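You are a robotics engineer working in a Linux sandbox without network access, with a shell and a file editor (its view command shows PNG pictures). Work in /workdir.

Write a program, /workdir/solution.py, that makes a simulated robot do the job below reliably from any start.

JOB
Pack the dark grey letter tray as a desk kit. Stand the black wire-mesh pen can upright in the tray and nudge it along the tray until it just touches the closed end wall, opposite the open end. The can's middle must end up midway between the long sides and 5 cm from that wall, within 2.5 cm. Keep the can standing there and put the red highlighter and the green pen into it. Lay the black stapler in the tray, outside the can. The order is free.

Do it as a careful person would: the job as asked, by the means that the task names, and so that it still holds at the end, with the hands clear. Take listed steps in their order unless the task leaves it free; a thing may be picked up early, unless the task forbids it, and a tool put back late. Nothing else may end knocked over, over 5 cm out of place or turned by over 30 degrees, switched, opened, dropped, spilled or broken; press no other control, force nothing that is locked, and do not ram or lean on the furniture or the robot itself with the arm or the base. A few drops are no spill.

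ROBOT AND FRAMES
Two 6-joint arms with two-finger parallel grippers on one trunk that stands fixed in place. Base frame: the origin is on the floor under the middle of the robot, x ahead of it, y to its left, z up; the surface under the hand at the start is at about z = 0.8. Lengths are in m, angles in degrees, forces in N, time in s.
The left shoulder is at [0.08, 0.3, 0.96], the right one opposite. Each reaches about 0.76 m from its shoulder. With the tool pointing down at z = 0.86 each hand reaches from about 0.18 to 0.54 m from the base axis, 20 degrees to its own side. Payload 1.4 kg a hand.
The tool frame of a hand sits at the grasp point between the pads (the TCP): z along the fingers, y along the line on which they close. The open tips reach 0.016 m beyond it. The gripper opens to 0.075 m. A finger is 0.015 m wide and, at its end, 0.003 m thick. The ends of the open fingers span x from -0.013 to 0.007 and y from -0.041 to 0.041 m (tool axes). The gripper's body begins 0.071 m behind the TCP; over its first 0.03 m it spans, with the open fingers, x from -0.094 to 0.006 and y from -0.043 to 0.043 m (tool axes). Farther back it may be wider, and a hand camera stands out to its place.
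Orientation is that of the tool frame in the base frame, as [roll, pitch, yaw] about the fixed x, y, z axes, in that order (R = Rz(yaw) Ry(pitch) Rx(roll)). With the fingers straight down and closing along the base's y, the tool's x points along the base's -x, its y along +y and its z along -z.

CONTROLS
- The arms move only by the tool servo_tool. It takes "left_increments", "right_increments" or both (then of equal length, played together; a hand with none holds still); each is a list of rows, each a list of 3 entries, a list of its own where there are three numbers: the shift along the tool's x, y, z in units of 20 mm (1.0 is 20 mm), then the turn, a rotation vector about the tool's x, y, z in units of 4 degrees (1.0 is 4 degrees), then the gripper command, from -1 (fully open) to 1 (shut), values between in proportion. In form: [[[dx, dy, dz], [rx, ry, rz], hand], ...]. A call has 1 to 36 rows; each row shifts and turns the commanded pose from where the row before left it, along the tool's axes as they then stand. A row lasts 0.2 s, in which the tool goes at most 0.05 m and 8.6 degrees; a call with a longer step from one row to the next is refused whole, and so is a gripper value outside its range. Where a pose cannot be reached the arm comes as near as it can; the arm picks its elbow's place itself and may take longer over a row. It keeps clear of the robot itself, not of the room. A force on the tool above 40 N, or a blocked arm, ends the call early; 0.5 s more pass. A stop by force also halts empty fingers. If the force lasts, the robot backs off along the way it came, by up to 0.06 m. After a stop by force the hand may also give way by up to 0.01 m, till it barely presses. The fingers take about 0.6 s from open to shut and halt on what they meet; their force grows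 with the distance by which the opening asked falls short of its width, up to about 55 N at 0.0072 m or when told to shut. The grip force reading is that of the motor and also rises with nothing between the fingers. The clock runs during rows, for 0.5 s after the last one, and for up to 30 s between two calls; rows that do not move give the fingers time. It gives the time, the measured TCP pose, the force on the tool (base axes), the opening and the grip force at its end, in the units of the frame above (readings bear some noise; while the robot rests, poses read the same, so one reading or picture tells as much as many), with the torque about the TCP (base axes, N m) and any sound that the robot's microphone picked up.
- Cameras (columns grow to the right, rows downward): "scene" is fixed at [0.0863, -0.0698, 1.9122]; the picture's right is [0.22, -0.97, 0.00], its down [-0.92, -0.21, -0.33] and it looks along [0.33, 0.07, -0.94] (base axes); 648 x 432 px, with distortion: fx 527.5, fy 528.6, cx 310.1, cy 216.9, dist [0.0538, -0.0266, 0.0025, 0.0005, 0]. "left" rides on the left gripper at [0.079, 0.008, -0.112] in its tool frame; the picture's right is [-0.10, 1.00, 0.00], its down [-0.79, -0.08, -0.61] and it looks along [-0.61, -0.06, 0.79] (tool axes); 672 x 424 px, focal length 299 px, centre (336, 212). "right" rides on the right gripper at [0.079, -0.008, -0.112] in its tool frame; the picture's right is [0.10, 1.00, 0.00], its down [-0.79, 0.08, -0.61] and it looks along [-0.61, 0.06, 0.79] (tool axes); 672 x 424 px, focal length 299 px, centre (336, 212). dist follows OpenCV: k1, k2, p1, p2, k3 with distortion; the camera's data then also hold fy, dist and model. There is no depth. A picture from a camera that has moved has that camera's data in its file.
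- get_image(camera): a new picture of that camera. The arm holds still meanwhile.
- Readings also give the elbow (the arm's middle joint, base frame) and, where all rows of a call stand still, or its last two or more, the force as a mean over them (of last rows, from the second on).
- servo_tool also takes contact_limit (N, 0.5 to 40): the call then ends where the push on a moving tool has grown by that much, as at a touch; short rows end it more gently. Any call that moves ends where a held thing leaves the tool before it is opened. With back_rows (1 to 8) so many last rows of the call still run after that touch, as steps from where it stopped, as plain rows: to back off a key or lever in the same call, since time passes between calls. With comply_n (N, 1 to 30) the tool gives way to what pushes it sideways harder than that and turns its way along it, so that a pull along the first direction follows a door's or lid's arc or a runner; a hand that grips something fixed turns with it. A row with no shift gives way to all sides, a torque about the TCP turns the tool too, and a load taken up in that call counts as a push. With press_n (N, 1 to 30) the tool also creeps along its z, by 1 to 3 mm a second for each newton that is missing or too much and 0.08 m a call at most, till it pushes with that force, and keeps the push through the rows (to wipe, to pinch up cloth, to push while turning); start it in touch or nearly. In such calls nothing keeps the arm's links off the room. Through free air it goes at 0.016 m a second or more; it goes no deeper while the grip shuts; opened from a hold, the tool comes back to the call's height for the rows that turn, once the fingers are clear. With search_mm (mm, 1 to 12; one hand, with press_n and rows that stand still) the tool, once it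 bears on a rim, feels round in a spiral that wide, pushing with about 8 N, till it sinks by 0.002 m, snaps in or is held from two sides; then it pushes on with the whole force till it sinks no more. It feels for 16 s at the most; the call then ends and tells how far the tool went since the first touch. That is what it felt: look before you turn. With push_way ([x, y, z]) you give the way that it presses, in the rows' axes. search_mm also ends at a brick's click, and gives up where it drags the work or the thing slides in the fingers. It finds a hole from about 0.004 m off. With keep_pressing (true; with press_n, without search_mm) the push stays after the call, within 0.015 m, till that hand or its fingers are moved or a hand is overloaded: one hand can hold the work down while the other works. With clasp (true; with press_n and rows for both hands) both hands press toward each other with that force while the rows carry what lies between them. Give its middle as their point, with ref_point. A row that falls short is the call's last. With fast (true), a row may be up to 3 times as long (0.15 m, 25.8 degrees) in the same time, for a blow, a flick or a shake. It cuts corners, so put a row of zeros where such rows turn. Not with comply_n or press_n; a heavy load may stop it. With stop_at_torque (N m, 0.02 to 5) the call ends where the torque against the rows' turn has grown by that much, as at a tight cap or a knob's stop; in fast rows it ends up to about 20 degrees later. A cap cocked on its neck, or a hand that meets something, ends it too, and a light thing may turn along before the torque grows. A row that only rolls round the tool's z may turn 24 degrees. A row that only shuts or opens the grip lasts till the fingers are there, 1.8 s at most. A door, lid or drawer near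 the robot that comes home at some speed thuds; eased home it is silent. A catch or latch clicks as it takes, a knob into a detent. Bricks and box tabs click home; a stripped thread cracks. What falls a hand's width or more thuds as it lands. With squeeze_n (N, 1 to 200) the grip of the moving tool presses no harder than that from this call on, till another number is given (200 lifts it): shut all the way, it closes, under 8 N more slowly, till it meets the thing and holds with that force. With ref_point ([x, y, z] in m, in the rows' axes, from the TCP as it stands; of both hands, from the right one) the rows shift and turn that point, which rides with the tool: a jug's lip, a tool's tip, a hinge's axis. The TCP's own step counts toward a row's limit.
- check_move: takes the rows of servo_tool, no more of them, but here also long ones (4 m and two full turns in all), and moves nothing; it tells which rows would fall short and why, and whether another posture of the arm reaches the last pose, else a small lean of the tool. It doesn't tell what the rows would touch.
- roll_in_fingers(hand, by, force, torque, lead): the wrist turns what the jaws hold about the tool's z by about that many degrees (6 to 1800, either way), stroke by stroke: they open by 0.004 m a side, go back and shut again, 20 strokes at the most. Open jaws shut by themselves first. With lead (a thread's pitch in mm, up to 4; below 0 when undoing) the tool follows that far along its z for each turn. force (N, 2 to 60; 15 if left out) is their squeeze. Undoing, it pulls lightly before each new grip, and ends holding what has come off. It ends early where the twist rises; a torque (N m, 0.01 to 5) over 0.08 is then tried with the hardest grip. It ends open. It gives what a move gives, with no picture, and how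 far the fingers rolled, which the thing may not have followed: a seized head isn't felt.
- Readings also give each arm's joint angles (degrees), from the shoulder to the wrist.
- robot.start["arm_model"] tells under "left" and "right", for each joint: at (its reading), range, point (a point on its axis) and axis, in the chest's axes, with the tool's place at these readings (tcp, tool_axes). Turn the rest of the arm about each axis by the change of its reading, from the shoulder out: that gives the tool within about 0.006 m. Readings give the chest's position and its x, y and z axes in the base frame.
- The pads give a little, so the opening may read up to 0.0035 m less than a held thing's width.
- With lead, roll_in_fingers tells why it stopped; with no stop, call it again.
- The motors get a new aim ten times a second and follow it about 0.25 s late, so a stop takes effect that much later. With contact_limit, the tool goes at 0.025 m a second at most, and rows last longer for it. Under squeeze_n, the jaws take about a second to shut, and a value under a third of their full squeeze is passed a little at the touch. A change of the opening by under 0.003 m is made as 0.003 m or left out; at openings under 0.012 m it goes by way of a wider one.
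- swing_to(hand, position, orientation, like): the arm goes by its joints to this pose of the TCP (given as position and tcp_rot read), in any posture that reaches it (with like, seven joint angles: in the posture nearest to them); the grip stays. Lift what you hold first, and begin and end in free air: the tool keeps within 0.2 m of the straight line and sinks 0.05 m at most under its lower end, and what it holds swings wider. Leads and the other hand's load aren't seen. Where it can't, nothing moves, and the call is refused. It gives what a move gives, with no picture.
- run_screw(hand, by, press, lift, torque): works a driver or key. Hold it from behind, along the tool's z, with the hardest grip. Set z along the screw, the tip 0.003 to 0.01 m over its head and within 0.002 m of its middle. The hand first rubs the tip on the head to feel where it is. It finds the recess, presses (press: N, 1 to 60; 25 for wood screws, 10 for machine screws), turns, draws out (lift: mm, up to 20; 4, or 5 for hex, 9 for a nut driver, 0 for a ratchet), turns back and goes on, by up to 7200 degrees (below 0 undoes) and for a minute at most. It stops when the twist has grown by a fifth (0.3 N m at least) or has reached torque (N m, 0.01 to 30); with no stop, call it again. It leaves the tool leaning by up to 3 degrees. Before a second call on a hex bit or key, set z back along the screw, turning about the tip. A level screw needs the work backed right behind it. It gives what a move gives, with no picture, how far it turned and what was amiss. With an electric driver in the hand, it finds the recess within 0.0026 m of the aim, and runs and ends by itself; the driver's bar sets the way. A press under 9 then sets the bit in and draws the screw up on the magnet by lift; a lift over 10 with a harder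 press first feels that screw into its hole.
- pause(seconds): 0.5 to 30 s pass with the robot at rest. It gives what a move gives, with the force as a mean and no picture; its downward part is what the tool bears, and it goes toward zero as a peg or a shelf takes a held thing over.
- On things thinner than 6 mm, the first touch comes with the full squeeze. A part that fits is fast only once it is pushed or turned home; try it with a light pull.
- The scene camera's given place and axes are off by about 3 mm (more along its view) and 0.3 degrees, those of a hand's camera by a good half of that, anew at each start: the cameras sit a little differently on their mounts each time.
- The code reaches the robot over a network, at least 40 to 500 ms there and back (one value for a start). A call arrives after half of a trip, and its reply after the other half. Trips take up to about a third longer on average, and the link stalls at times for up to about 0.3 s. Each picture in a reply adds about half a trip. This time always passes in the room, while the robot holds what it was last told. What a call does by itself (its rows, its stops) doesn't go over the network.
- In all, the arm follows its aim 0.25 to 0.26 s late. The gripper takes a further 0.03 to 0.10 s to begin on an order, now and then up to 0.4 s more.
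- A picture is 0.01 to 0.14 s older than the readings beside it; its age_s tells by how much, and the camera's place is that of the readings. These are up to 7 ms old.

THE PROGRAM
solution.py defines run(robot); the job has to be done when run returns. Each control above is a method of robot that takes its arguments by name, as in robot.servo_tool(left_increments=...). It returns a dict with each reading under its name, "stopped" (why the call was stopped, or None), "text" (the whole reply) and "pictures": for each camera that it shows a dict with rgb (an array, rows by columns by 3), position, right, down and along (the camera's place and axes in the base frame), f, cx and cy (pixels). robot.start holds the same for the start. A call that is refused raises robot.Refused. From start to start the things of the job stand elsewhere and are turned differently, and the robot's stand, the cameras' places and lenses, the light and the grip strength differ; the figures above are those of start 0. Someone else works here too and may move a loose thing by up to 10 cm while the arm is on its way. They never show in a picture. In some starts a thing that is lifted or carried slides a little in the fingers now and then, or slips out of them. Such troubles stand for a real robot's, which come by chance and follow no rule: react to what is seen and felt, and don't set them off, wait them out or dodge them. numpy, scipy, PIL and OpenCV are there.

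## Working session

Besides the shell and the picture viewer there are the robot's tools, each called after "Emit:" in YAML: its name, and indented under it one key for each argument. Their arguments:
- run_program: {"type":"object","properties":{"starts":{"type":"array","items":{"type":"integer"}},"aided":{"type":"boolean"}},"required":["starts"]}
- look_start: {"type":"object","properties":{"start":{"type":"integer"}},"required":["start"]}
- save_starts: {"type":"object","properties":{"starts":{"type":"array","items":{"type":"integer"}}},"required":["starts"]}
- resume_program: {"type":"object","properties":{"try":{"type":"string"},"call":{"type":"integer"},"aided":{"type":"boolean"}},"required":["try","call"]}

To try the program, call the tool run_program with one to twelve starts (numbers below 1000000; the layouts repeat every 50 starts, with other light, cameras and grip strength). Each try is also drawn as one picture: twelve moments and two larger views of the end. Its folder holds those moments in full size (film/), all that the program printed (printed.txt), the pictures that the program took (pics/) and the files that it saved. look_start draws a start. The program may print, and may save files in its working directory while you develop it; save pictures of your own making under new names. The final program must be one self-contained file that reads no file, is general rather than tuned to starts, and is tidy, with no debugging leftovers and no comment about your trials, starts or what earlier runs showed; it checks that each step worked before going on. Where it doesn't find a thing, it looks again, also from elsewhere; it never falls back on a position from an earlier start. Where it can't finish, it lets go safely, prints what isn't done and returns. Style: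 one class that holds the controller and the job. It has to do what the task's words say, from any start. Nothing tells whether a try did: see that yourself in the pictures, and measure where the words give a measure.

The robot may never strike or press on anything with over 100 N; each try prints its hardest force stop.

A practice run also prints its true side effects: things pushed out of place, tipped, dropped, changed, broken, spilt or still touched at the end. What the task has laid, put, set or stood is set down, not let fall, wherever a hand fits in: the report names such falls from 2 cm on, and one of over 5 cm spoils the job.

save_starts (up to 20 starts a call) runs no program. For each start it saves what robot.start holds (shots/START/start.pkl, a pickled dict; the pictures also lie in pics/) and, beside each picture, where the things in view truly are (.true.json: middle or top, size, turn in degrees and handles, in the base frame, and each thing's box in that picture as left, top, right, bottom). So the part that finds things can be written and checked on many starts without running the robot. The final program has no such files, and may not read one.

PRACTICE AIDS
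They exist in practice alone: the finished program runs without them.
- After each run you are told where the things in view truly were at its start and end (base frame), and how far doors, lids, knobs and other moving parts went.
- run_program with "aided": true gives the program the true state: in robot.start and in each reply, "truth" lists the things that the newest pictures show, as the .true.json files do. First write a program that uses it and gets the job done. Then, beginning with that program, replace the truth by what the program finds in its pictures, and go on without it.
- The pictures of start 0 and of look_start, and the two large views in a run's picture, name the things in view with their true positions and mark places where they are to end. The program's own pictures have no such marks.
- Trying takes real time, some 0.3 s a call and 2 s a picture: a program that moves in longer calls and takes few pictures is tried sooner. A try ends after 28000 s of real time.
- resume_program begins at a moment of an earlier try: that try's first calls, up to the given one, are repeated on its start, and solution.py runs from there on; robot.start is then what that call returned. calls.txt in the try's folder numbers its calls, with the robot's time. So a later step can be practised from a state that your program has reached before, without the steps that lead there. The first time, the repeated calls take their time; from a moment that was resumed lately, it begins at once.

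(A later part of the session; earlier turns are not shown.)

View /workdir/runs/027_start113/film.png

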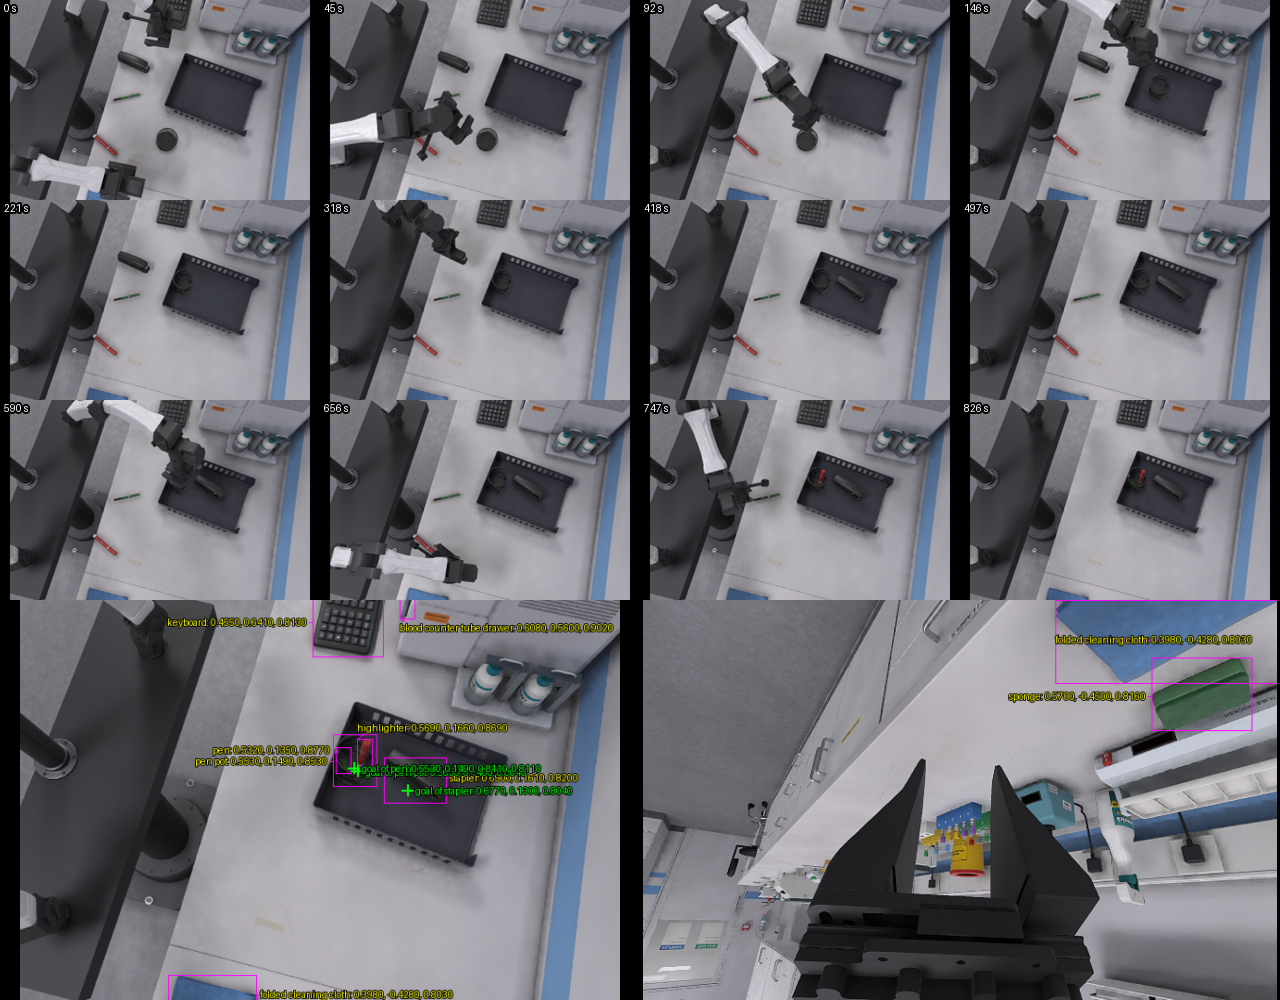

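View /workdir/runs/027_start126/film.png

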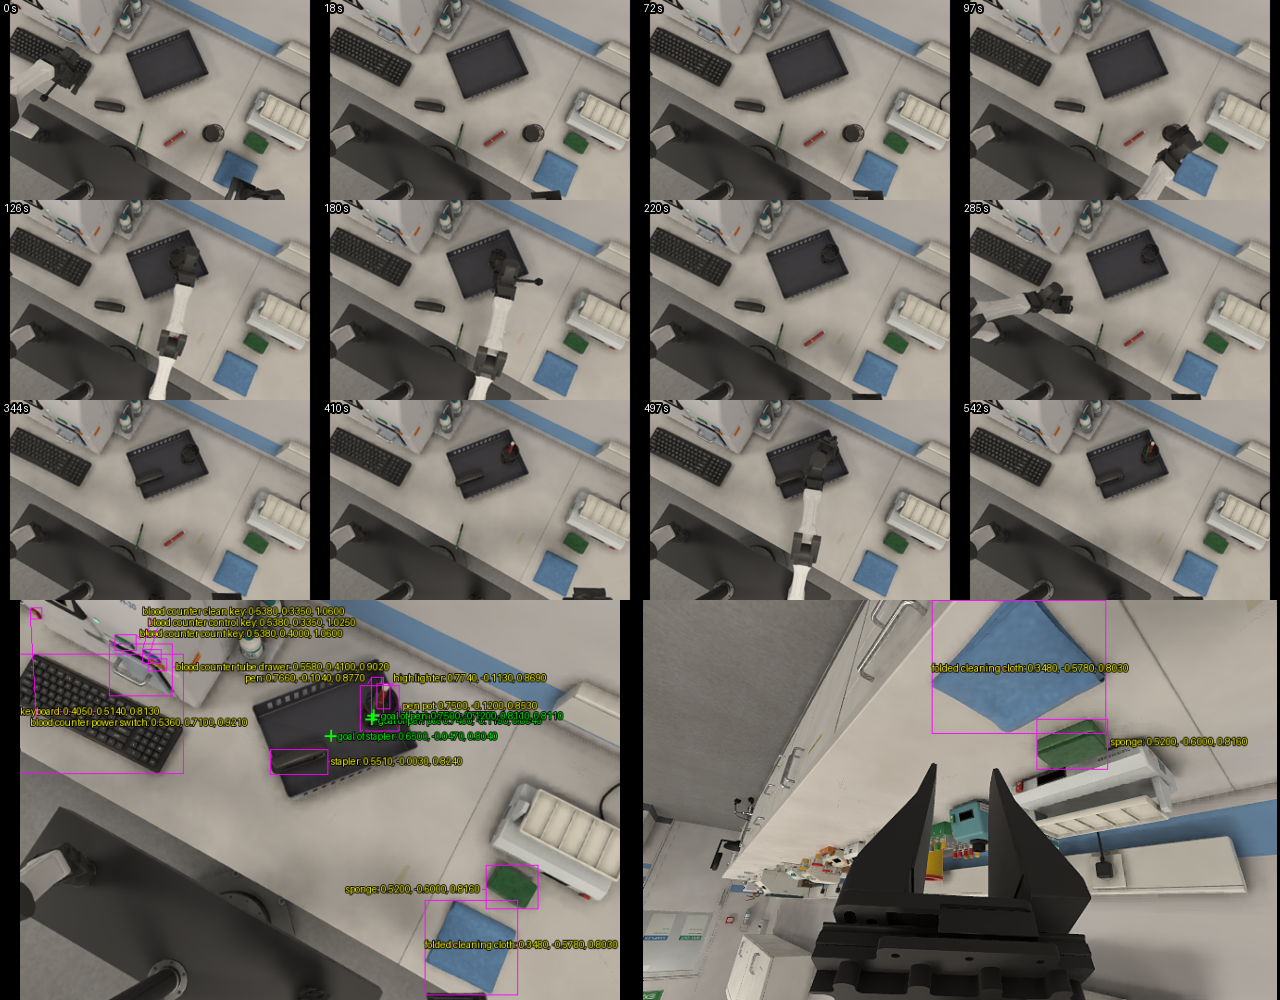

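```bash
cd /workdir && ls && ls dev && wc -l src/* && cat src/a_head.py
```

```text
dev
pics
runs
shots
solution.py
solution_027.py
src
src_mid
src_v1
src_v2
src_v3
src_v4
src_v5
src_v6
src_v7
src_v8
start0
v
base.py
build.sh
c1.py
chk.py
d1.py
d2.py
debug.py
e1.py
e2.py
e3.py
ed.py
ev.sh
f1.py
f2.py
f3.py
f4.py
f4a.txt
f4b.txt
f5.py
first.py
first2.py
g1.py
geo.py
h1.py
h2.py
h3.py
h4.py
lg.sh
load.py
mk.py
mk_a.txt
mk_b.txt
mock.py
mont.py
n1.py
o1.py
p1.py
p10.py
p11.py
p12.py
p13.py
p14.py
p15.py
p16.py
p17.py
p18.py
p19.py
p2.py
p3.py
p4.py
p5.py
p6.py
p7.py
p8.py
p9.py
preset.sh
r1.py
r2.py
s1.py
s10.py
s11.py
s12.py
s13.py
s2.py
s3.py
s4.py
s5.py
s6.py
s7.py
s8.py
s9.py
statea.pkl
stateb.pkl
t.py
t1.py
t10.py
t11.py
t12.py
t13.py
t19.py
t2.py
t3.py
t4.py
t5.py
t56.py
t6.py
t7.py
t8.py
t9.py
tab.py
vis0.py
z1.py
z2.py
z3.py
z4.py
  152 src/a_head.py
  321 src/b_motion.py
  488 src/c_vision.py
  438 src/d_job.py
  137 src/e_tail.py
 1536 total
"""Packs a letter tray as a desk kit: pen can against the closed end, two pens in the can, stapler beside it.

The job runs as a loop: look at the table, do the first step that is still open, look again.
Poses are 4 x 4 matrices in the base frame, lengths are in m and angles in degrees. A thing's frame
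lies under its middle, with x along it (for the tray: toward the closed end). An arm's angles are
azimuth, shoulder, elbow, wrist pitch, wrist swing and roll.
"""
import re
from collections import Counter
from types import SimpleNamespace as Record

import cv2
import numpy as np
from numpy.linalg import inv, norm
from scipy.optimize import least_squares
from scipy.spatial.transform import Rotation

TABLE = 0.8
TRAY_FLOOR, TRAY_HEIGHT = 0.004, 0.072
TRAY_OUTSIDE, TRAY_INSIDE = np.array([0.17, 0.125]), np.array([0.164, 0.1175])
TRAY_CORNERS = [[x, y, z] for x in (-0.17, 0.17) for y in (-0.125, 0.125) for z in (0, TRAY_HEIGHT)]
CAN_RADIUS, CAN_BORE, CAN_HEIGHT, CAN_FLOOR = 0.04, 0.036, 0.098, 0.003
CAN_AT_WALL = TRAY_INSIDE[0] - CAN_RADIUS
SIZES = {'highlighter': (0.122, 0.017, 0.017), 'pen': (0.142, 0.01, 0.01), 'stapler': (0.15, 0.038, 0.058)}
PENS = ('highlighter', 'pen')
STEPS = ('can', 'nudge', 'stapler', 'highlighter', 'pen')

FULL_OPENING, FINGERTIP = 0.075, 0.016
SHOULDER_AHEAD, ELBOW_STRAIGHT, WRIST_LENGTH, WRIST_TO_TCP = 0.02, 13.8, 0.0741, (0.0445, 0, 0.166)
LEAST_BEND = 7
HAND_CAMERA = np.array([0.079, 0, -0.112])
LOWEST = np.array([-100, -80, ELBOW_STRAIGHT, -86, -86, -116])
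HIGHEST = np.array([100, 110, 165, 86, 86, 116])
OFFSET_SPREAD = np.array([1.2, 1.0, 1.4, 2.4, 2.2, 3.2])
OFFSET_DRIFT = np.array([0.5, 0.5, 0.6, 0.8, 0.8, 1.0])
POSTURE_WEIGHTS = np.array([1, 1, 1, 0.6, 0.6, 0.4])
UNFIT = 11
WORKPLACE, NEAR = np.array([0.48, 0, TABLE]), 0.025
RUN_UP, OVERSHOOT, TOUCH, LOOSE_TOUCH = 0.016, 0.005, 0.0025, 0.006
DOWN = np.diag([-1., 1, -1, 1])
LYING = np.array([[0, 0, 1, -CAN_HEIGHT / 2], [0, 1, 0, 0], [-1, 0, 0, CAN_RADIUS], [0, 0, 0, 1]])
DARK, BLACK, RED, GREEN = range(4)

# Per hold: the thing, how it rests and may be spun about its z, the openings to come down and to let go with, the
# range of the opening around it, the squeeze (N) and the lift. The can is wider than the fingers open, so it is
# taken by its rim or, when it has fallen over, by its upper flank. A pen in a tight spot is taken with less opening.
HOLDS = {key: Record(thing=thing, rest=rest, spins=spins, opening=opening, release=release, span=span,
                     squeeze=squeeze, lift=lift)
         for key, thing, rest, spins, opening, release, span, squeeze, lift in (
             ('can', 'can', np.eye(4), range(0, 360, 12), 0.052, 0.036, (0.001, 0.02), 35, 0.09),
             ('flank', 'can', LYING, range(-32, 33, 8), FULL_OPENING, FULL_OPENING, (0.07, 0.08), 30, 0.06),
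             ('stapler', 'stapler', np.eye(4), [0], 0.07, 0.058, (0.029, 0.045), 45, 0.09),
             ('highlighter', 'highlighter', np.eye(4), [0], 0.042, 0.036, (0.009, 0.024), 25, 0.07),
             ('tight highlighter', 'highlighter', np.eye(4), [0], 0.031, 0.036, (0.009, 0.024), 25, 0.09),
             ('pen', 'pen', np.eye(4), [0], 0.036, 0.03, (0.003, 0.017), 25, 0.07),
             ('tight pen', 'pen', np.eye(4), [0], 0.024, 0.03, (0.003, 0.017), 25, 0.09))}

# Per thing: the colour map, its level and the height at which a core of some radius is filled with that level, the
# steps of a search in place and turn, the scores from which a fit counts where it was expected and elsewhere, and
# the distance from the middle of the workplace beyond which a first fit has to be better than that.
LOOKS = {name: Record(colour=colour, level=level, height=height, core=core, fill=fill, step=step, turn=turn,
                      sure=sure, found=found, leash=leash)
         for name, colour, level, height, core, fill, step, turn, sure, found, leash in (
             ('tray', DARK, 0.55, 0.03, 0.11, 0.3, 0.014, 6, 0.3, 0.35, 0.35),
             ('can', BLACK, 0.6, 0.004, 0.016, 0.9, 0.004, 360, 0.22, 0.3, 0.44),
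             ('stapler', BLACK, 0.6, 0.03, 0.008, 0.9, 0.007, 8, 0.26, 0.5, 0.35),
             ('highlighter', RED, 0.65, 0.008, 0, 0.9, 0.004, 8, 0.35, 0.45, 0.4),
             ('pen', GREEN, 0.7, 0.005, 0, 0.9, 0.004, 6, 0.3, 0.45, 0.4))}
FALLEN_CAN = Record(colour=BLACK, level=0.6, height=CAN_RADIUS, core=0.035, fill=0.25, step=0.006, turn=9)


def pose(x=0., y=0., z=0., yaw=0., pitch=0., roll=0.):
    """Poses with R = Rz(yaw) Ry(pitch) Rx(roll); the arguments broadcast."""
    x, y, z, *angles = np.broadcast_arrays(x, y, z, yaw, pitch, roll)
    (ca, cb, cc), (sa, sb, sc) = np.cos(np.radians(angles)), np.sin(np.radians(angles))
    zero = np.zeros(x.shape)
    return np.stack([ca * cb, ca * sb * sc - sa * cc, ca * sb * cc + sa * sc, x,
                     sa * cb, sa * sb * sc + ca * cc, sa * sb * cc - ca * sc, y,
                     -sb, cb * sc, cb * cc, z, zero, zero, zero, zero + 1], -1).reshape(x.shape + (4, 4))


def apply(poses, points):
    """Points (M x 3) carried by each of the poses."""
    return np.asarray(points) @ np.swapaxes(poses[..., :3, :3], -1, -2) + poses[..., None, :3, 3]


def spot(poses):
    """The position part of poses."""
    return poses[..., :3, 3]


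def shift(vectors):
    """Poses that only translate."""
    return pose(*np.moveaxis(np.asarray(vectors, float), -1, 0))


def displaced(frame, changes):
    """A frame shifted by x, y and z and turned about the vertical, for each row of changes."""
    return shift(spot(frame) + changes[..., :3]) @ pose(yaw=changes[..., 3]) @ shift(-spot(frame)) @ frame


def upright(frames):
    return frames[..., 2, 2] > 0.8


def ground(name, frame):
    """The point under a thing's middle, also for a can that has fallen over."""
    return spot(frame @ inv(LYING) if name == 'can' and not upright(frame) else frame)


def bearing(vectors):
    """The direction of vectors about the vertical."""
    return np.degrees(np.arctan2(vectors[..., 1], vectors[..., 0]))


def grid(*axes):
    """All combinations of the given values, as one flat array per axis."""
    return [axis.ravel() for axis in np.meshgrid(*axes, indexing='ij')]


def lattice(xs, ys, height):
    """Points on a level grid, as an array of rows and columns."""
    return np.stack(np.broadcast_arrays(xs[:, None], ys, height), -1)


def circle(radius, height, count):
    """Points on a level circle."""
    angle = np.arange(count) * 2 * np.pi / count
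    return np.c_[radius * np.cos(angle), radius * np.sin(angle), np.full(count, height)]


class DeskKit:
    """The controller of both arms and the job that they do."""

    def __init__(self, robot):
        self.robot = robot
        self.reading = robot.start
        self.random = np.random.default_rng(0)
        self.outlines = self.make_outlines()
        self.things = {}
        self.scores = {}
        self.doubts = []
        self.close_ups = []
        self.steps = list(STEPS)
        self.done = set()
        self.tries = Counter()
        self.front = None
        self.first_places = {}
        self.clutter = np.ones((120, 140))
        self.can_stands = None
        self.arms = [self.make_arm('left', 1), self.make_arm('right', -1)]
```

```bash
cd /workdir && cat src/d_job.py
```

```text
    # ------------------------------------------------------------------ grasps and places

    @staticmethod
    def grasps(key):
        """The tool poses of a hold in the thing's frame, and what each costs."""
        name, tip = HOLDS[key].thing, DOWN @ pose(z=-FINGERTIP)
        if key == 'can':
            tilt, side = grid(np.arange(0, 73, 4.), [-1, 1])
            depth = np.interp(tilt, [0, 25, 45, 65, 72], [0.022, 0.025, 0.025, 0.018, 0.014])
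            ahead = np.interp(tilt, [0, 25, 45, 65, 72], [-0.01, 0, 0.013, 0.024, 0.027])
            cost = ((tilt - 25) / 35) ** 2
            return pose(ahead, side * 0.037, CAN_HEIGHT - depth, pitch=-tilt) @ tip, cost
        if key == 'flank':
            heading, lean = grid([0, 180], np.arange(-20, 51, 10.))
            height = CAN_RADIUS + 0.014 + 0.006 * np.abs(np.sin(np.radians(lean)))
            return inv(LYING) @ pose(x=-0.006, yaw=heading) @ pose(z=height, pitch=-lean) @ tip, 3.5 + (lean / 30) ** 2
        length, width, _ = SIZES[name]
        if name == 'stapler':
            heading, along, lean = grid([0, 180], [-0.04, -0.026, -0.012, 0, 0.015, 0.03],
                                        [-20, -10, 0, 10, 20, 30, 38, 44, 49, 53, 57])
            height = np.interp(lean, [30, 53], [0.026, 0.034])
            cost = ((along - 0.004) / 0.03) ** 2 + (lean / 55) ** 2
            return pose(yaw=heading) @ pose(along, 0, height, pitch=-lean) @ tip, cost
        end = length / 2 - (0.023 if name == 'pen' else 0.018)
        alongs, sideways = ([end, 0], 14) if key == name else (np.linspace(-end, end, 7), 28)
        heading, along, lean, aside = grid([0, 180], alongs, [-24, -16, -8, 0, 12, 24, 36, 46],
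                                           np.arange(-sideways, sideways + 1, 7))
        sine = np.abs(np.sin(np.radians([aside, lean])))
        depth = width / 2 - (width / 2 + 0.003) * sine[0] - 0.005 * sine[1]
        cost = (aside / (500 * width + 6)) ** 2 * (1 if key == name else 0.5) + (lean / 50) ** 2 + (key != name)
        return pose(z=width / 2, yaw=heading, roll=aside) @ pose(along, 0, -depth, pitch=-lean) @ tip, cost

    def rate_stands(self, arm, hold, frames, grasps, held):
        """Cost [grasp, frame] of taking or setting down a thing at the frames, the tool poses and the ways out."""
        name, level = hold.thing, upright(frames @ inv(hold.rest))
        tools = frames @ pose(yaw=hold.spins)[:, None, None] @ grasps[:, None]
        ways = hold.lift * np.where(level[:, None], [0, 0, 1], 0.6 * frames[:, :3, 2] + [0, 0, 0.2])
        ways, cost = np.broadcast_to(ways, spot(tools).shape), 0
        if hold is HOLDS['flank']:
            ways, cost = -hold.lift * tools[..., :3, 2], (np.reshape(hold.spins, (-1, 1, 1)) / 26) ** 2
        width, touch = hold.release if held else hold.opening, ('table', 'floor', 'gear', name)
        cost = cost + self.rate(arm, tools, width, touch, name if held else None, grasps[:, None], ways)
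        if not level.all():
            cost += self.rate(arm, tools, width, (name,)) / 4 + self.rate(arm, shift(ways) @ tools, width, (name,)) / 4
        best = (cost.argmin(0), *np.indices(cost.shape[1:]))
        return cost[best], tools[best], ways[best]

    def free_side(self, arm):
        """Where in the can a pen goes: away from the other pen or, if it is the first, away from the hand."""
        can, sides = spot(self.things['can']), circle(0.011, 0, 24)
        pens = (apply(self.things[name], self.balls(name)[0]) for name in PENS if name in self.done)
        taken = next(pens, arm.root[None])
        return sides[norm((can + sides[:, None] - taken)[..., :2], axis=-1).min(1).argmax()]

    def rate_insertions(self, arm, name, grasps, count):
        """Cost [grasp, try] of holding a pen in the can with its tip on the bottom, the tool poses and the ways out.

        The tip passes the rim close to the middle, a little on the hand's side, as a pen droops away from the hand.
        """
        length, width, _ = SIZES[name]
        can = spot(self.things['can'])
        heading = bearing(can - arm.root)
        ends = apply(inv(grasps), [[-length / 2, 0, width / 2], [length / 2, 0, width / 2]])
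        tip = ends[np.arange(len(ends)), ends[..., 0].argmax(1)]
        down = (2 * tip - ends.sum(1)) / length
        hanging = pose(pitch=-np.degrees(np.arctan2(down[:, 0], down[:, 2]))) @ DOWN @ shift(-(tip - 0.045 * down))
        turn, pitch, roll = np.random.default_rng(1).normal(0, [20, 10, 6], (count, 3)).T
        frames = pose(*(can + self.free_side(arm) + [0, 0, CAN_FLOOR + 0.049]), heading + turn, pitch, roll)
        ways = spot(pose(*can, heading) @ pose(-0.004, 0, CAN_HEIGHT)) - spot(frames @ pose(z=-0.045))
        ways = np.broadcast_to(0.115 * ways / norm(ways, axis=1, keepdims=True), (len(grasps), count, 3))
        tools = frames @ hanging[:, None]
        cost = self.rate(arm, tools, HOLDS[name].release, ('pens', 'floor', 'table'), way=ways)
        return cost + (pitch ** 2 + roll ** 2) / 18 ** 2, tools, ways

    def rate_can_goals(self, arm, grasps):
        """Rates standing the can in the tray; it may lean a little at first, as it settles by itself."""
        places, costs = self.can_stands
        index, lean = grid(np.arange(len(places)), [0, -4, 4, -8, -12])
        middles = apply(self.things['tray'], places)[index]
        height = CAN_RADIUS * np.abs(np.sin(np.radians(lean)))
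        frames = shift(middles) @ pose(z=height, yaw=bearing(middles - arm.root), pitch=lean)
        cost, tools, ways = self.rate_stands(arm, HOLDS['can'], frames, grasps, True)
        return cost + costs[index] + (lean / 7) ** 2, tools, ways

    def rate_stapler_goals(self, arm, grasps, count):
        """Rates laying the stapler in the tray, narrowing in on the best spots, which the arm keeps for next time.

        A spot is x, y and turn in the tray, a lean, and a little height that the stapler has left to settle by itself.
        """
        centres, radius = self.balls('stapler')
        high = np.array([0.13, 0.085, 180, 12, 0.01])
        spots = np.vstack([arm.spots, self.random.uniform(-high, high, (12 * count, 5)) * [1, 1, 1, 0.5, 1]])
        rounds = []
        for spread in (0.3, 0.15, 0.08, 0.04, 0):
            x, y, yaw, lean, hover = spots.T
            height = np.maximum(hover, 0) + SIZES['stapler'][0] / 2 * np.abs(np.sin(np.radians(lean)))
            frames = self.things['tray'] @ pose(x, y, TRAY_FLOOR + height, yaw, lean)
            settled = apply(self.things['tray'] @ pose(x, y, TRAY_FLOOR, yaw), centres)
            gap = self.distance(settled, ('table', 'floor', 'stapler')).min(1) - radius
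            free = self.in_tray(settled).all(1) & (gap > 0.008) & (height < 0.018)
            keep = np.flatnonzero(free)[:count + len(arm.spots)]
            cost, tools, ways = self.rate_stands(arm, HOLDS['stapler'], frames[keep], grasps, True)
            cost += (np.maximum(1 - gap / 0.04, 0) ** 2 + (height / 0.009) ** 2)[keep]
            rounds.append((cost, tools, ways, spots[None, keep]))
            cost, tools, ways, (spots,) = [np.concatenate(part, 1) for part in zip(*rounds)]
            best = spots[np.argsort(cost.min(0))[:8]]
            rated, spots = spots, self.random.normal(np.tile(best, (count, 1)), spread * high * [1, 1, 0.5, 3, 4])
        arm.spots = rated[np.unique(cost.argmin(1)[cost.min(1) < UNFIT])]
        return cost, tools, ways

    def rate_goals(self, arm, name, grasps):
        """Cost [grasp, try] of bringing a thing to where the job wants it, the tool poses and the ways out."""
        count = 40 if len(grasps) > 1 else 300
        if name in PENS:
            return self.rate_insertions(arm, name, grasps, count)
        return self.rate_can_goals(arm, grasps) if name == 'can' else self.rate_stapler_goals(arm, grasps, 2 * count)

    def free_stands(self, hold, count):
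        """Frames on bare table, among the job's things, where a thing can wait for a new grasp."""
        x, y, yaw = self.random.uniform([self.front, -0.25, 0], [0.62, 0.3, 360], (40 * count, 3)).T
        frames = pose(x, y, TABLE, yaw) @ hold.rest
        centres, radius = self.balls(hold.thing)
        points = apply(frames, centres)
        gap = self.distance(points, ('table', hold.thing)).min(1) - radius
        good = (gap > 0.03) & (points[..., 0].min(1) > self.front) & (self.from_clutter(points).min(1) > radius + 0.03)
        good &= frames[:, 0, 2] < 0.3
        reach = np.max([norm((spot(frames) - arm.root)[:, :2], axis=1) for arm in self.arms], 0)
        order = np.argsort(reach + self.random.uniform(0, 0.12, len(reach)))
        return frames[order[good[order]][:count]]

    def plan(self, name, direct=True):
        """The arm and the hold to take a thing, the grasps with their further costs, and a place to wait if needed."""
        place, (grasps, own) = self.things[name][None], self.grasps(name)
        if name == 'can':
            self.can_stands = self.rate_can_stands()
        goals = [own + self.rate_goals(arm, name, grasps)[0].min(1, initial=np.inf) for arm in self.arms]
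        plans = [Record(cost=np.inf)]

        def offer(arm, hold, grasps, further, stands=None):
            cost = (self.rate_stands(arm, hold, place, grasps, False)[0] + further).min(0)
            plans.append(Record(cost=cost.min(), arm=arm, hold=hold, grasps=grasps, further=further[:, cost.argmin()],
                                stands=stands if stands is None else stands[[cost.argmin()]]))

        if direct:
            for arm, goal in zip(self.arms, goals):
                offer(arm, HOLDS[name], grasps, goal[:, None])
        keys = [key for key, hold in HOLDS.items() if hold.thing == name and not (key == 'flank' and upright(place[0]))]
        for key, enough in zip(keys, (3, 4.5)):
            hold, stands = HOLDS[key], self.free_stands(HOLDS[key], 30 if name == 'can' else 250)
            if len(stands) and min(plan.cost for plan in plans) > enough:
                second = np.min([goal[:, None] + self.rate_stands(arm, HOLDS[name], stands, grasps, False)[0]
                                 for arm, goal in zip(self.arms, goals)], (0, 1))
                firsts, costs = self.grasps(key)
                for arm in self.arms:
                    best = np.argsort(costs + self.rate_stands(arm, hold, place, firsts, False)[0][:, 0])[:80]
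                    rates = self.rate_stands(arm, hold, stands, firsts[best], False)[0]
                    offer(arm, hold, firsts[best], costs[best, None] + rates + second + 1.5, stands)
        return min(plans, key=lambda plan: plan.cost)

    # ------------------------------------------------------------------ steps

    def doubted(self, name):
        """Whether a hand has missed a thing at the place where it is believed to be."""
        return any(name == other and norm(spot(self.things[name]) - place) < 0.012 for other, place in self.doubts)

    def confirm(self, arm, view, name):
        """Raises if a hand's view shows that a thing has gone. A place that has been doubted and checked is trusted."""
        fit = view.fits.get(name)
        if fit and fit.seen > 0.25 and fit.score < 0.15 and not self.doubted(name):
            arm.doubt = arm.doubt + np.diag(OFFSET_SPREAD ** 2) / 4
            self.doubts.append((name, spot(self.things[name])))
            raise RuntimeError('the %s hand does not see the %s where it was' % (arm.name, name))

    def approach(self, arm, name, tool, way):
        """Goes to the free end of the way to a tool pose at a thing, making sure that nothing has been moved.

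        Returns a function that gives the run of poses down to the thing, wherever that is then believed to be.
        """
        tie = inv(self.things[name]) @ tool

        def run():
            return self.way_out(arm, self.things[name] @ tie, way)[::-1]

        self.confirm(arm, self.show(arm, name, self.inverse(arm, run()[0])), name)
        self.travel(arm, self.inverse(arm, run()[0]))
        view = self.look()
        for other, frame in self.resting().items():
            fit, before = self.refine(view, other, frame, 0.004, 2), self.scores.get(other, 0)
            if before > LOOKS[other].found and fit.seen > 0.6 and fit.score < 0.5 * before:
                raise RuntimeError('the %s is no longer where it was' % other)
        return run

    def short_of(self, arm, poses):
        """How far the hand stands short of the last of some poses, along the way that they take or in height."""
        way, miss = spot(np.array([poses[0], self.forward(arm, self.measure(arm))])) - spot(poses[-1])
        return max(miss @ way / norm(way), miss[2])

    def land(self, arm, poses, press):
        """Follows the last part of a run to `press` beyond its end. Returns how far the hand ends short of the end."""
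        way = spot(poses[-1]) - spot(poses[-2])
        self.slide(arm, poses[10:14], 0.008)
        self.slide(arm, shift(np.linspace(0, press * way / norm(way), 3)) @ poses[13:], 0.006, press > 0)
        return self.short_of(arm, poses[12:])

    def descend(self, arm, name, run, press):
        """Follows a run down, sighting the thing on the way, and lands. Returns how far the hand ends short."""
        for leg, pace, limit in ((slice(0, 7), 0.012, 0.015), (slice(6, 11), 0.008, 0.025)):
            self.slide(arm, run()[leg], pace)
            if name:
                if self.short_of(arm, run()[leg]) > limit:
                    raise RuntimeError('the %s hand met something on its way down' % arm.name)
                self.confirm(arm, self.sight(arm, name), name)
        return self.land(arm, run(), press)

    def pinch(self, arm, name, run):
        """Comes down on a lying pen till the fingertips feel the table, and shuts them. Returns the opening."""
        short, poses = self.descend(arm, name, run, 0.006), run()
        if 0.005 < short < 0.022:
            # The table came early, so the pen lies nearer to the hand camera than it looked.
            line = poses[-1, :3, :3] @ HAND_CAMERA
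            poses = shift(line * short / line[2]) @ poses
            self.slide(arm, poses[:9:-1])
            short = self.land(arm, poses, 0.006)
        if short > 0.014:
            raise RuntimeError('the fingers met something on the way to the ' + name)
        opening = self.jaws(arm, 0, squeeze_n=HOLDS[name].squeeze)
        for lift in (0.001, 0.004):
            # A fingertip that has caught on an edge comes free when it no longer presses down.
            if opening > HOLDS[name].span[1]:
                eased = pose(z=short + lift) @ poses[-1]
                self.slide(arm, np.array([self.forward(arm, arm.angles), eased]), 0.004, True)
                opening = self.jaws(arm, 0)
        return opening

    def pick(self, name, plan):
        """Takes a thing and lifts it."""
        arm, hold = plan.arm, plan.hold
        cost, tools, ways = self.rate_stands(arm, hold, self.things[name][None], plan.grasps, False)
        best = np.argmin(cost[:, 0] + plan.further)
        self.jaws(arm, hold.opening)
        run = self.approach(arm, name, tools[best, 0], ways[best, 0])
        if name in PENS:
            opening = self.pinch(arm, name, run)
        elif self.descend(arm, name, run, 0.01 * (hold is HOLDS['flank'])) < 0.014:
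            opening = self.jaws(arm, 0, squeeze_n=hold.squeeze)
        else:
            raise RuntimeError('the fingers met something on the way to the ' + name)
        if not hold.span[0] < opening < hold.span[1]:
            self.jaws(arm, hold.opening)
            raise RuntimeError('the fingers missed the ' + name)
        grasp = plan.grasps[best]
        arm.load = Record(name=name, hold=hold, grasp=grasp, planned=grasp, origin=self.things[name])
        self.withdraw(arm, [0, 0, hold.lift])
        self.sight_load(arm)

    def unload(self, arm):
        """Notes that the load has left the fingers where it is now."""
        load, arm.load = arm.load, None
        frame = self.forward(arm, self.measure(arm)) @ inv(load.grasp)
        middle = apply(frame, self.balls(load.name)[0]).mean(0)
        height = TABLE + TRAY_FLOOR * self.in_tray(middle[None])[0]
        heading = bearing(frame[:3, :3] @ load.hold.rest[0, :3])
        self.things[load.name] = pose(*middle[:2], height, heading) @ load.hold.rest

    def choose_place(self, arm, stands, limit=1.5 * UNFIT):
        """The tool pose that sets the load down at its goal, or on the best of the stands, and the way out from it."""
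        name, grasp = arm.load.name, arm.load.grasp[None]
        if stands is None:
            cost, tools, ways = self.rate_goals(arm, name, grasp)
        else:
            cost, tools, ways = self.rate_stands(arm, arm.load.hold, stands, grasp, True)
        if cost.min(initial=np.inf) > limit:
            raise RuntimeError('found no way to set the %s down' % name)
        best = np.argmin(cost[0] + norm(self.inverse(arm, tools[0]) - arm.angles, axis=1) / 200)
        return tools[0, best], ways[0, best]

    def put(self, arm, stands):
        """Sets the load down at its goal, or on one of the stands, choosing anew if it has slid in the fingers."""
        anchor = 'can' if stands is None and arm.load.name in PENS else 'tray'
        for _ in range(3):
            tool, way = self.choose_place(arm, stands)
            run = self.approach(arm, anchor, tool, way)
            if self.sight_load(arm) < 0.008:
                break
        self.descend(arm, anchor, run, 0.004 if anchor == 'can' else 0.006)
        self.release(arm, way)

    def set_down(self, arm, stands):
        """Sets the load straight down on one of the stands, without relying on the hand camera."""
        tool, way = self.choose_place(arm, stands, 5 * UNFIT)
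        run = self.way_out(arm, tool, way)[::-1]
        self.travel(arm, self.inverse(arm, run[0]))
        self.descend(arm, None, lambda: run, 0.008)
        self.release(arm, way)

    def set_aside(self, arm):
        """Puts the load back where and as it was taken, or on bare table."""
        self.rise(arm)
        arm.load.grasp = arm.load.planned
        view = self.look()
        for name, frame in self.resting().items():
            if name == 'tray' or not self.in_tray(spot(frame)):
                self.locate(view, name)
        self.set_down(arm, np.concatenate([[arm.load.origin], self.free_stands(arm.load.hold, 100)]))

    def release(self, arm, way):
        """Opens the fingers and draws them off the load."""
        opening = arm.load.hold.release
        self.unload(arm)
        self.jaws(arm, opening)
        self.withdraw(arm, way)

    def move(self, name):
        """Carries a thing to its goal, or to a place from where that can be done."""
        plan = self.plan(name)
        if plan.cost > UNFIT and name in PENS and 'stapler' in self.done and self.in_tray(spot(self.things[name])):
            # The stapler makes room for a pen that has fallen into the tray, and is laid back last.
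            clearing = self.plan('stapler', direct=False)
            if clearing.cost < plan.cost:
                name, plan = 'stapler', clearing
                self.steps.sort(key=lambda step: step == 'stapler')
        if plan.cost > 1.5 * UNFIT:
            raise RuntimeError('found no way to move the ' + name)
        self.pick(name, plan)
        if plan.hold is HOLDS['flank']:
            self.set_down(plan.arm, plan.stands)
        else:
            self.put(plan.arm, plan.stands)
        if plan.stands is None:
            self.done.add(name)

    @staticmethod
    def contacts(points, lateral, top):
        """Where along x the middle of a can at y = `lateral` stands when each point meets it; -1 if it never does."""
        ahead, aside, up = np.moveaxis(points, -1, 0)
        chord = CAN_RADIUS ** 2 - (aside - lateral) ** 2
        return np.where((chord > 0) & (up < top), ahead + np.sqrt(np.abs(chord)), -1)

    def rate_pushers(self, arm, frame, length, settings):
        """Costs and poses of hands behind the can, in a frame under the can with x along the push.

        Each row of `settings` holds tilt, swing, roll, opening and height of the tips. A good hand meets
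        the can at two places, which keeps it on course even if the height is a little off, and meets it squarely.
        """
        tilt, swing, roll, width, height = settings.T
        heading = bearing(spot(frame) - arm.root) - bearing(frame[:3, 0]) - swing / 3
        tools = pose(0, 0, height, heading, -tilt, swing) @ DOWN @ pose(z=-FINGERTIP, yaw=roll)
        cost = np.full(len(tools), np.inf)
        near = np.flatnonzero(self.leeway(arm, frame @ pose(x=-0.035) @ tools) > -8)
        fingers = apply(tools[near], self.finger_points(width[near], 20)).astype(np.float32)
        laterals = np.arange(-0.032, 0.033, 0.002, np.float32)
        curves = np.array([[self.contacts(fingers, lateral, CAN_HEIGHT + error).max(1) for lateral in laterals]
                           for error in (-0.004, 0.004)])
        guides = (np.minimum(curves[:, :-8], curves[:, 8:]) - curves[:, 4:-4]).min(0)
        best, each = guides.argmax(0) + 4, np.arange(len(near))
        guide, lateral, (short, tall) = guides.max(0), laterals[best], curves[:, best, each]
        level = fingers[each, self.contacts(fingers, lateral[:, None], CAN_HEIGHT).argmax(1), 2]
        ramp = (tall - short) / 0.008
        good = (guide > 0.0005) & (guide < 0.008) & (ramp < 2.2) & (np.abs(short) < 0.1)
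        tools[near] = pose(-(short + tall) / 2, -lateral) @ tools[near]
        near = near[good]
        cost[near] = (0.6 * ramp ** 2 + (level / 0.09) ** 2 + 1.5 * np.maximum(1 - guide / 0.003, 0) ** 2)[good]
        cost[near] += self.rate(arm, frame @ pose(x=-RUN_UP) @ tools[near], width[near], ('can', 'pens', 'table')) / 2
        cost[near] += self.rate(arm, frame @ pose(x=length) @ tools[near], width[near], ('can', 'pens', 'table'))
        return cost, tools

    def push_end(self, aside):
        return spot(self.things['tray'] @ pose(CAN_AT_WALL + OVERSHOOT, aside, TRAY_FLOOR))

    def plan_push(self, start, aside=0):
        """The best hand to push a can from `start` to the closed end, `aside` of its middle, with pose and opening."""
        end = self.push_end(aside)
        frame, length = pose(*start[:2], end[2], bearing(end - start)), norm((end - start)[:2])
        low, high = np.array([[0, -55, -112, 0.025, 0.03], [85, 55, 112, 0.06, CAN_HEIGHT - 0.008]])
        believed, self.things['can'] = self.things['can'], frame
        options = []
        for arm in self.arms:
            settings = self.random.uniform(low, high, (4000, 5))
            for spread in (0.1, 0.05, 0.025, 0):
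                cost, tools = self.rate_pushers(arm, frame, length, settings)
                best = np.argsort(cost)[:12]
                options.append(Record(cost=cost[best[0]] + (aside / 0.008) ** 2, arm=arm, tool=frame @ tools[best[0]],
                                      width=settings[best[0], 3], way=frame[:3, 0], aside=aside))
                settings = self.random.normal(np.tile(settings[best], (30, 1)), spread * (high - low)).clip(low, high)
        self.things['can'] = believed
        return min(options, key=lambda option: option.cost)

    def rate_can_stands(self):
        """Places in the tray from which the can may be nudged home, and the cost of each nudge."""
        places, costs = [], []
        for slant, length in ((0, 0.068), (0, 0.05), (30, 0.068), (-30, 0.068), (52, 0.072), (-52, 0.072)):
            places.append(spot(pose(CAN_AT_WALL, 0, TRAY_FLOOR, slant) @ pose(-length)))
            push = self.plan_push(apply(self.things['tray'], places[-1])[0])
            costs.append(min(push.cost, UNFIT) + (slant / 35) ** 2 + 0.5 * (length < 0.06))
        return np.array(places), np.array(costs) - min(costs)

    def shortfall(self, push):
        """How far the hand, as it truly stands, leaves the can short of the end of a push."""
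        tool = inv(pose(*self.push_end(push.aside), bearing(push.way))) @ self.forward(push.arm, self.measure(push.arm))
        return -self.contacts(apply(tool, self.finger_points(push.width, 20)), 0, CAN_HEIGHT).max()

    def can_is_home(self, gap):
        """Whether the can stands midway between the long sides and within `gap` of the closed end."""
        x, y, _ = spot(inv(self.things['tray']) @ self.things['can'])
        return x > CAN_AT_WALL - gap and abs(y) < 0.012 + gap

    def nudge(self):
        """Pushes the standing can along the tray until it meets the closed end, or stands it anew for that."""
        start = spot(self.things['can'])
        x, y, _ = spot(inv(self.things['tray']) @ self.things['can'])
        asides = np.r_[0, -0.008, 0.008, y + (CAN_AT_WALL + OVERSHOOT - x) * np.array([-1.4, -0.6, 0, 0.6, 1.4])]
        push = min((self.plan_push(start, aside) for aside in asides if abs(aside) < 0.016), key=lambda push: push.cost)
        if push.cost > 4 and self.can_is_home(LOOSE_TOUCH):
            self.done.add('nudge')
        elif push.cost < UNFIT:
            self.push_can(push, start)
            self.done.add('nudge')
        else:
            self.move('can')

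    def push_can(self, push, start):
        """Lowers the fingers behind the can, slides it home and draws off."""
        arm, lift = push.arm, [0, 0, TABLE + CAN_HEIGHT + 0.06 - spot(push.tool)[2]]
        self.jaws(arm, push.width)
        run = self.approach(arm, 'can', shift(-RUN_UP * push.way) @ push.tool, lift)
        if self.descend(arm, 'can', run, 0) > 0.014:
            raise RuntimeError('the fingers met something beside the can')
        way = max((self.push_end(push.aside) - [start, spot(self.things['can'])]) * [1, 1, 0], key=norm)
        poses = shift(np.linspace(0, way + RUN_UP * push.way, 16)) @ run()[-1]
        self.slide(arm, poses[:4], 0.005)
        self.slide(arm, poses[3:12], 0.005)
        self.slide(arm, poses[11:], 0.003, True)
        short = self.shortfall(push) - OVERSHOOT
        if 0.001 < short < 0.015:
            self.slide(arm, shift(np.linspace(0, (short + 0.002) * push.way, 4)) @ poses[-1], 0.003, True)
        self.things['can'] = self.things['tray'] @ pose(CAN_AT_WALL, push.aside, TRAY_FLOOR)
        self.withdraw(arm, -0.012 * push.way)
        self.withdraw(arm, lift)
```

```bash
cd /workdir && cat src/e_tail.py
```

```text
    # ------------------------------------------------------------------ the job

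    def in_tray(self, points):
        """Which points lie over the tray's floor."""
        if 'tray' not in self.things:
            return False
        return (np.abs(apply(inv(self.things['tray']), points)[..., :2]) < TRAY_INSIDE).all(-1)

    def check(self, name, place, reach, hands=2):
        """Looks for a thing around a place with the hand cameras, first in the views that this survey has taken."""
        if any(self.locate(view, name, place, reach) for view in self.close_ups):
            return True
        around = np.vstack([circle(0.09, 0, 12), circle(0.04, 0.03, 8), circle(0.05, 0.11, 6)])
        for arm in sorted(self.arms, key=lambda arm: norm(place - arm.root))[:hands]:
            self.travel(arm, self.viewpoint(arm, name, place + around))
            self.close_ups.append(self.sight(arm, 'tray', alone=True))
            self.park(arm)
            if self.locate(self.close_ups[-1], name, place, reach):
                return True
        return False

    def find(self, scene, name):
        """Finds a thing anew. A hand has to see it where one missed it before or where the scene camera sees poorly."""
        def place():
            return ground(name, self.things[name])

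        def dim():
            return name in ('can', 'stapler') and (self.in_tray(place()) or not upright(self.things[name]))

        before, wrong = dict(self.things), []
        if name in before and dim() and self.check(name, place(), 0.08):
            return
        while len(wrong) < 3 and self.locate(scene, name, wrong=wrong):
            if not (dim() or self.doubted(name)) or self.check(name, place(), 0.08):
                return
            wrong.append(place())
            self.things = dict(before)
        if name in before and self.check(name, place(), 0.15):
            return
        self.things.pop(name, None)
        self.done.discard(name)
        if self.tries['search', name] < 3:
            self.tries['search', name] += 1
            any(self.check(name, np.array([x, y, TABLE]), 0.18, 1) for x in (0.4, 0.62) for y in (0, 0.25, -0.25))

    def calibrate(self):
        """Shows the tray to both hands, to learn where they truly are and which of its ends is closed."""
        views = [self.look()]
        for arm in self.arms:
            toward = bearing(spot(self.things['tray']) - arm.root)
            for side in (-1, 1):
                near = np.array([toward + 12 * side, 20 + 10 * side, 85, 40 - 15 * side, -15 * side, 25 * side])
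                views.append(self.show(arm, 'tray', near))
            self.park(arm)
        frames = [fit.frame for view in views for fit in self.search(view, 'tray')[:2]]
        best = max(frames, key=lambda frame: sum(self.refine(view, 'tray', frame, 0.008, 2).whole for view in views))
        if norm(apply(best, [[0.1, 0, 0]]) - apply(self.things['tray'], [[0.1, 0, 0]])) > 0.02:
            self.things['tray'] = self.refine(views[0], 'tray', best, 0.008, 2).frame
            for arm in self.arms:
                arm.doubt = arm.doubt + np.diag(OFFSET_SPREAD ** 2) / 2

    def survey(self):
        """Finds all things anew, with the arms out of the way, and strikes out the steps that no longer hold."""
        for arm in self.arms:
            self.park(arm)
        scene, self.close_ups = self.look(), []
        for name in LOOKS:
            self.find(scene, name)
            frame = self.things.get(name)
            if frame is None or not (self.in_tray(spot(frame)) and (name in PENS or upright(frame))):
                self.done.discard(name)
        if 'tray' not in self.things:
            raise RuntimeError('the tray was not found')
        self.scores = {name: self.refine(scene, name, frame, 0.004, 2).score for name, frame in self.resting().items()}
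        self.front = self.front or min(spot(frame)[0] for frame in self.things.values())
        self.first_places = {**self.things, **self.first_places}
        self.map_clutter(scene)
        first_check = self.tries['nudge'] < 2 and not self.done & set(SIZES)
        if 'can' not in self.done or not self.can_is_home(TOUCH if first_check else LOOSE_TOUCH):
            self.done.discard('nudge')

    def recover(self):
        """Takes up from where the arms stand, and frees the hands after a trouble."""
        for arm in self.arms:
            arm.angles, arm.lag = self.measure(arm), np.zeros(6)
        for arm in self.arms:
            if arm.load:
                self.set_aside(arm)
            elif arm.width == 0:
                self.jaws(arm, 0.045)

    def next_step(self):
        """The first step that is still open and can be tried, or None."""
        for step in self.steps:
            ready = (step in self.things or step == 'nudge') and (step in ('can', 'stapler') or 'can' in self.done)
            if ready and step not in self.done and self.tries[step] < 8:
                return step
        return None

    def work(self):
        """Looks at the table and does the first open step. Returns whether there was one."""
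        self.recover()
        self.survey()
        step = self.next_step() if self.tries['calibration'] else 'calibration'
        if step is None:
            return False
        self.tries[step] += 1
        if step == 'calibration':
            self.calibrate()
        elif step == 'nudge':
            self.nudge()
        else:
            self.move(step)
        return True

    def run(self):
        """Works till no step is left to try, clears the hands and tells what is not done."""
        troubles = (RuntimeError, ValueError, LookupError, self.robot.Refused)
        for _ in range(30):
            try:
                if not self.work():
                    break
            except troubles as trouble:
                print('Trouble:', trouble)
        try:
            self.recover()
            for arm in self.arms:
                self.park(arm)
        except troubles as trouble:
            print('Trouble:', trouble)
        left = [step for step in STEPS if step not in self.done]
        print('Not done: ' + ', '.join(left) if left else 'The desk kit is packed.')


def run(robot):
    DeskKit(robot).run()
```

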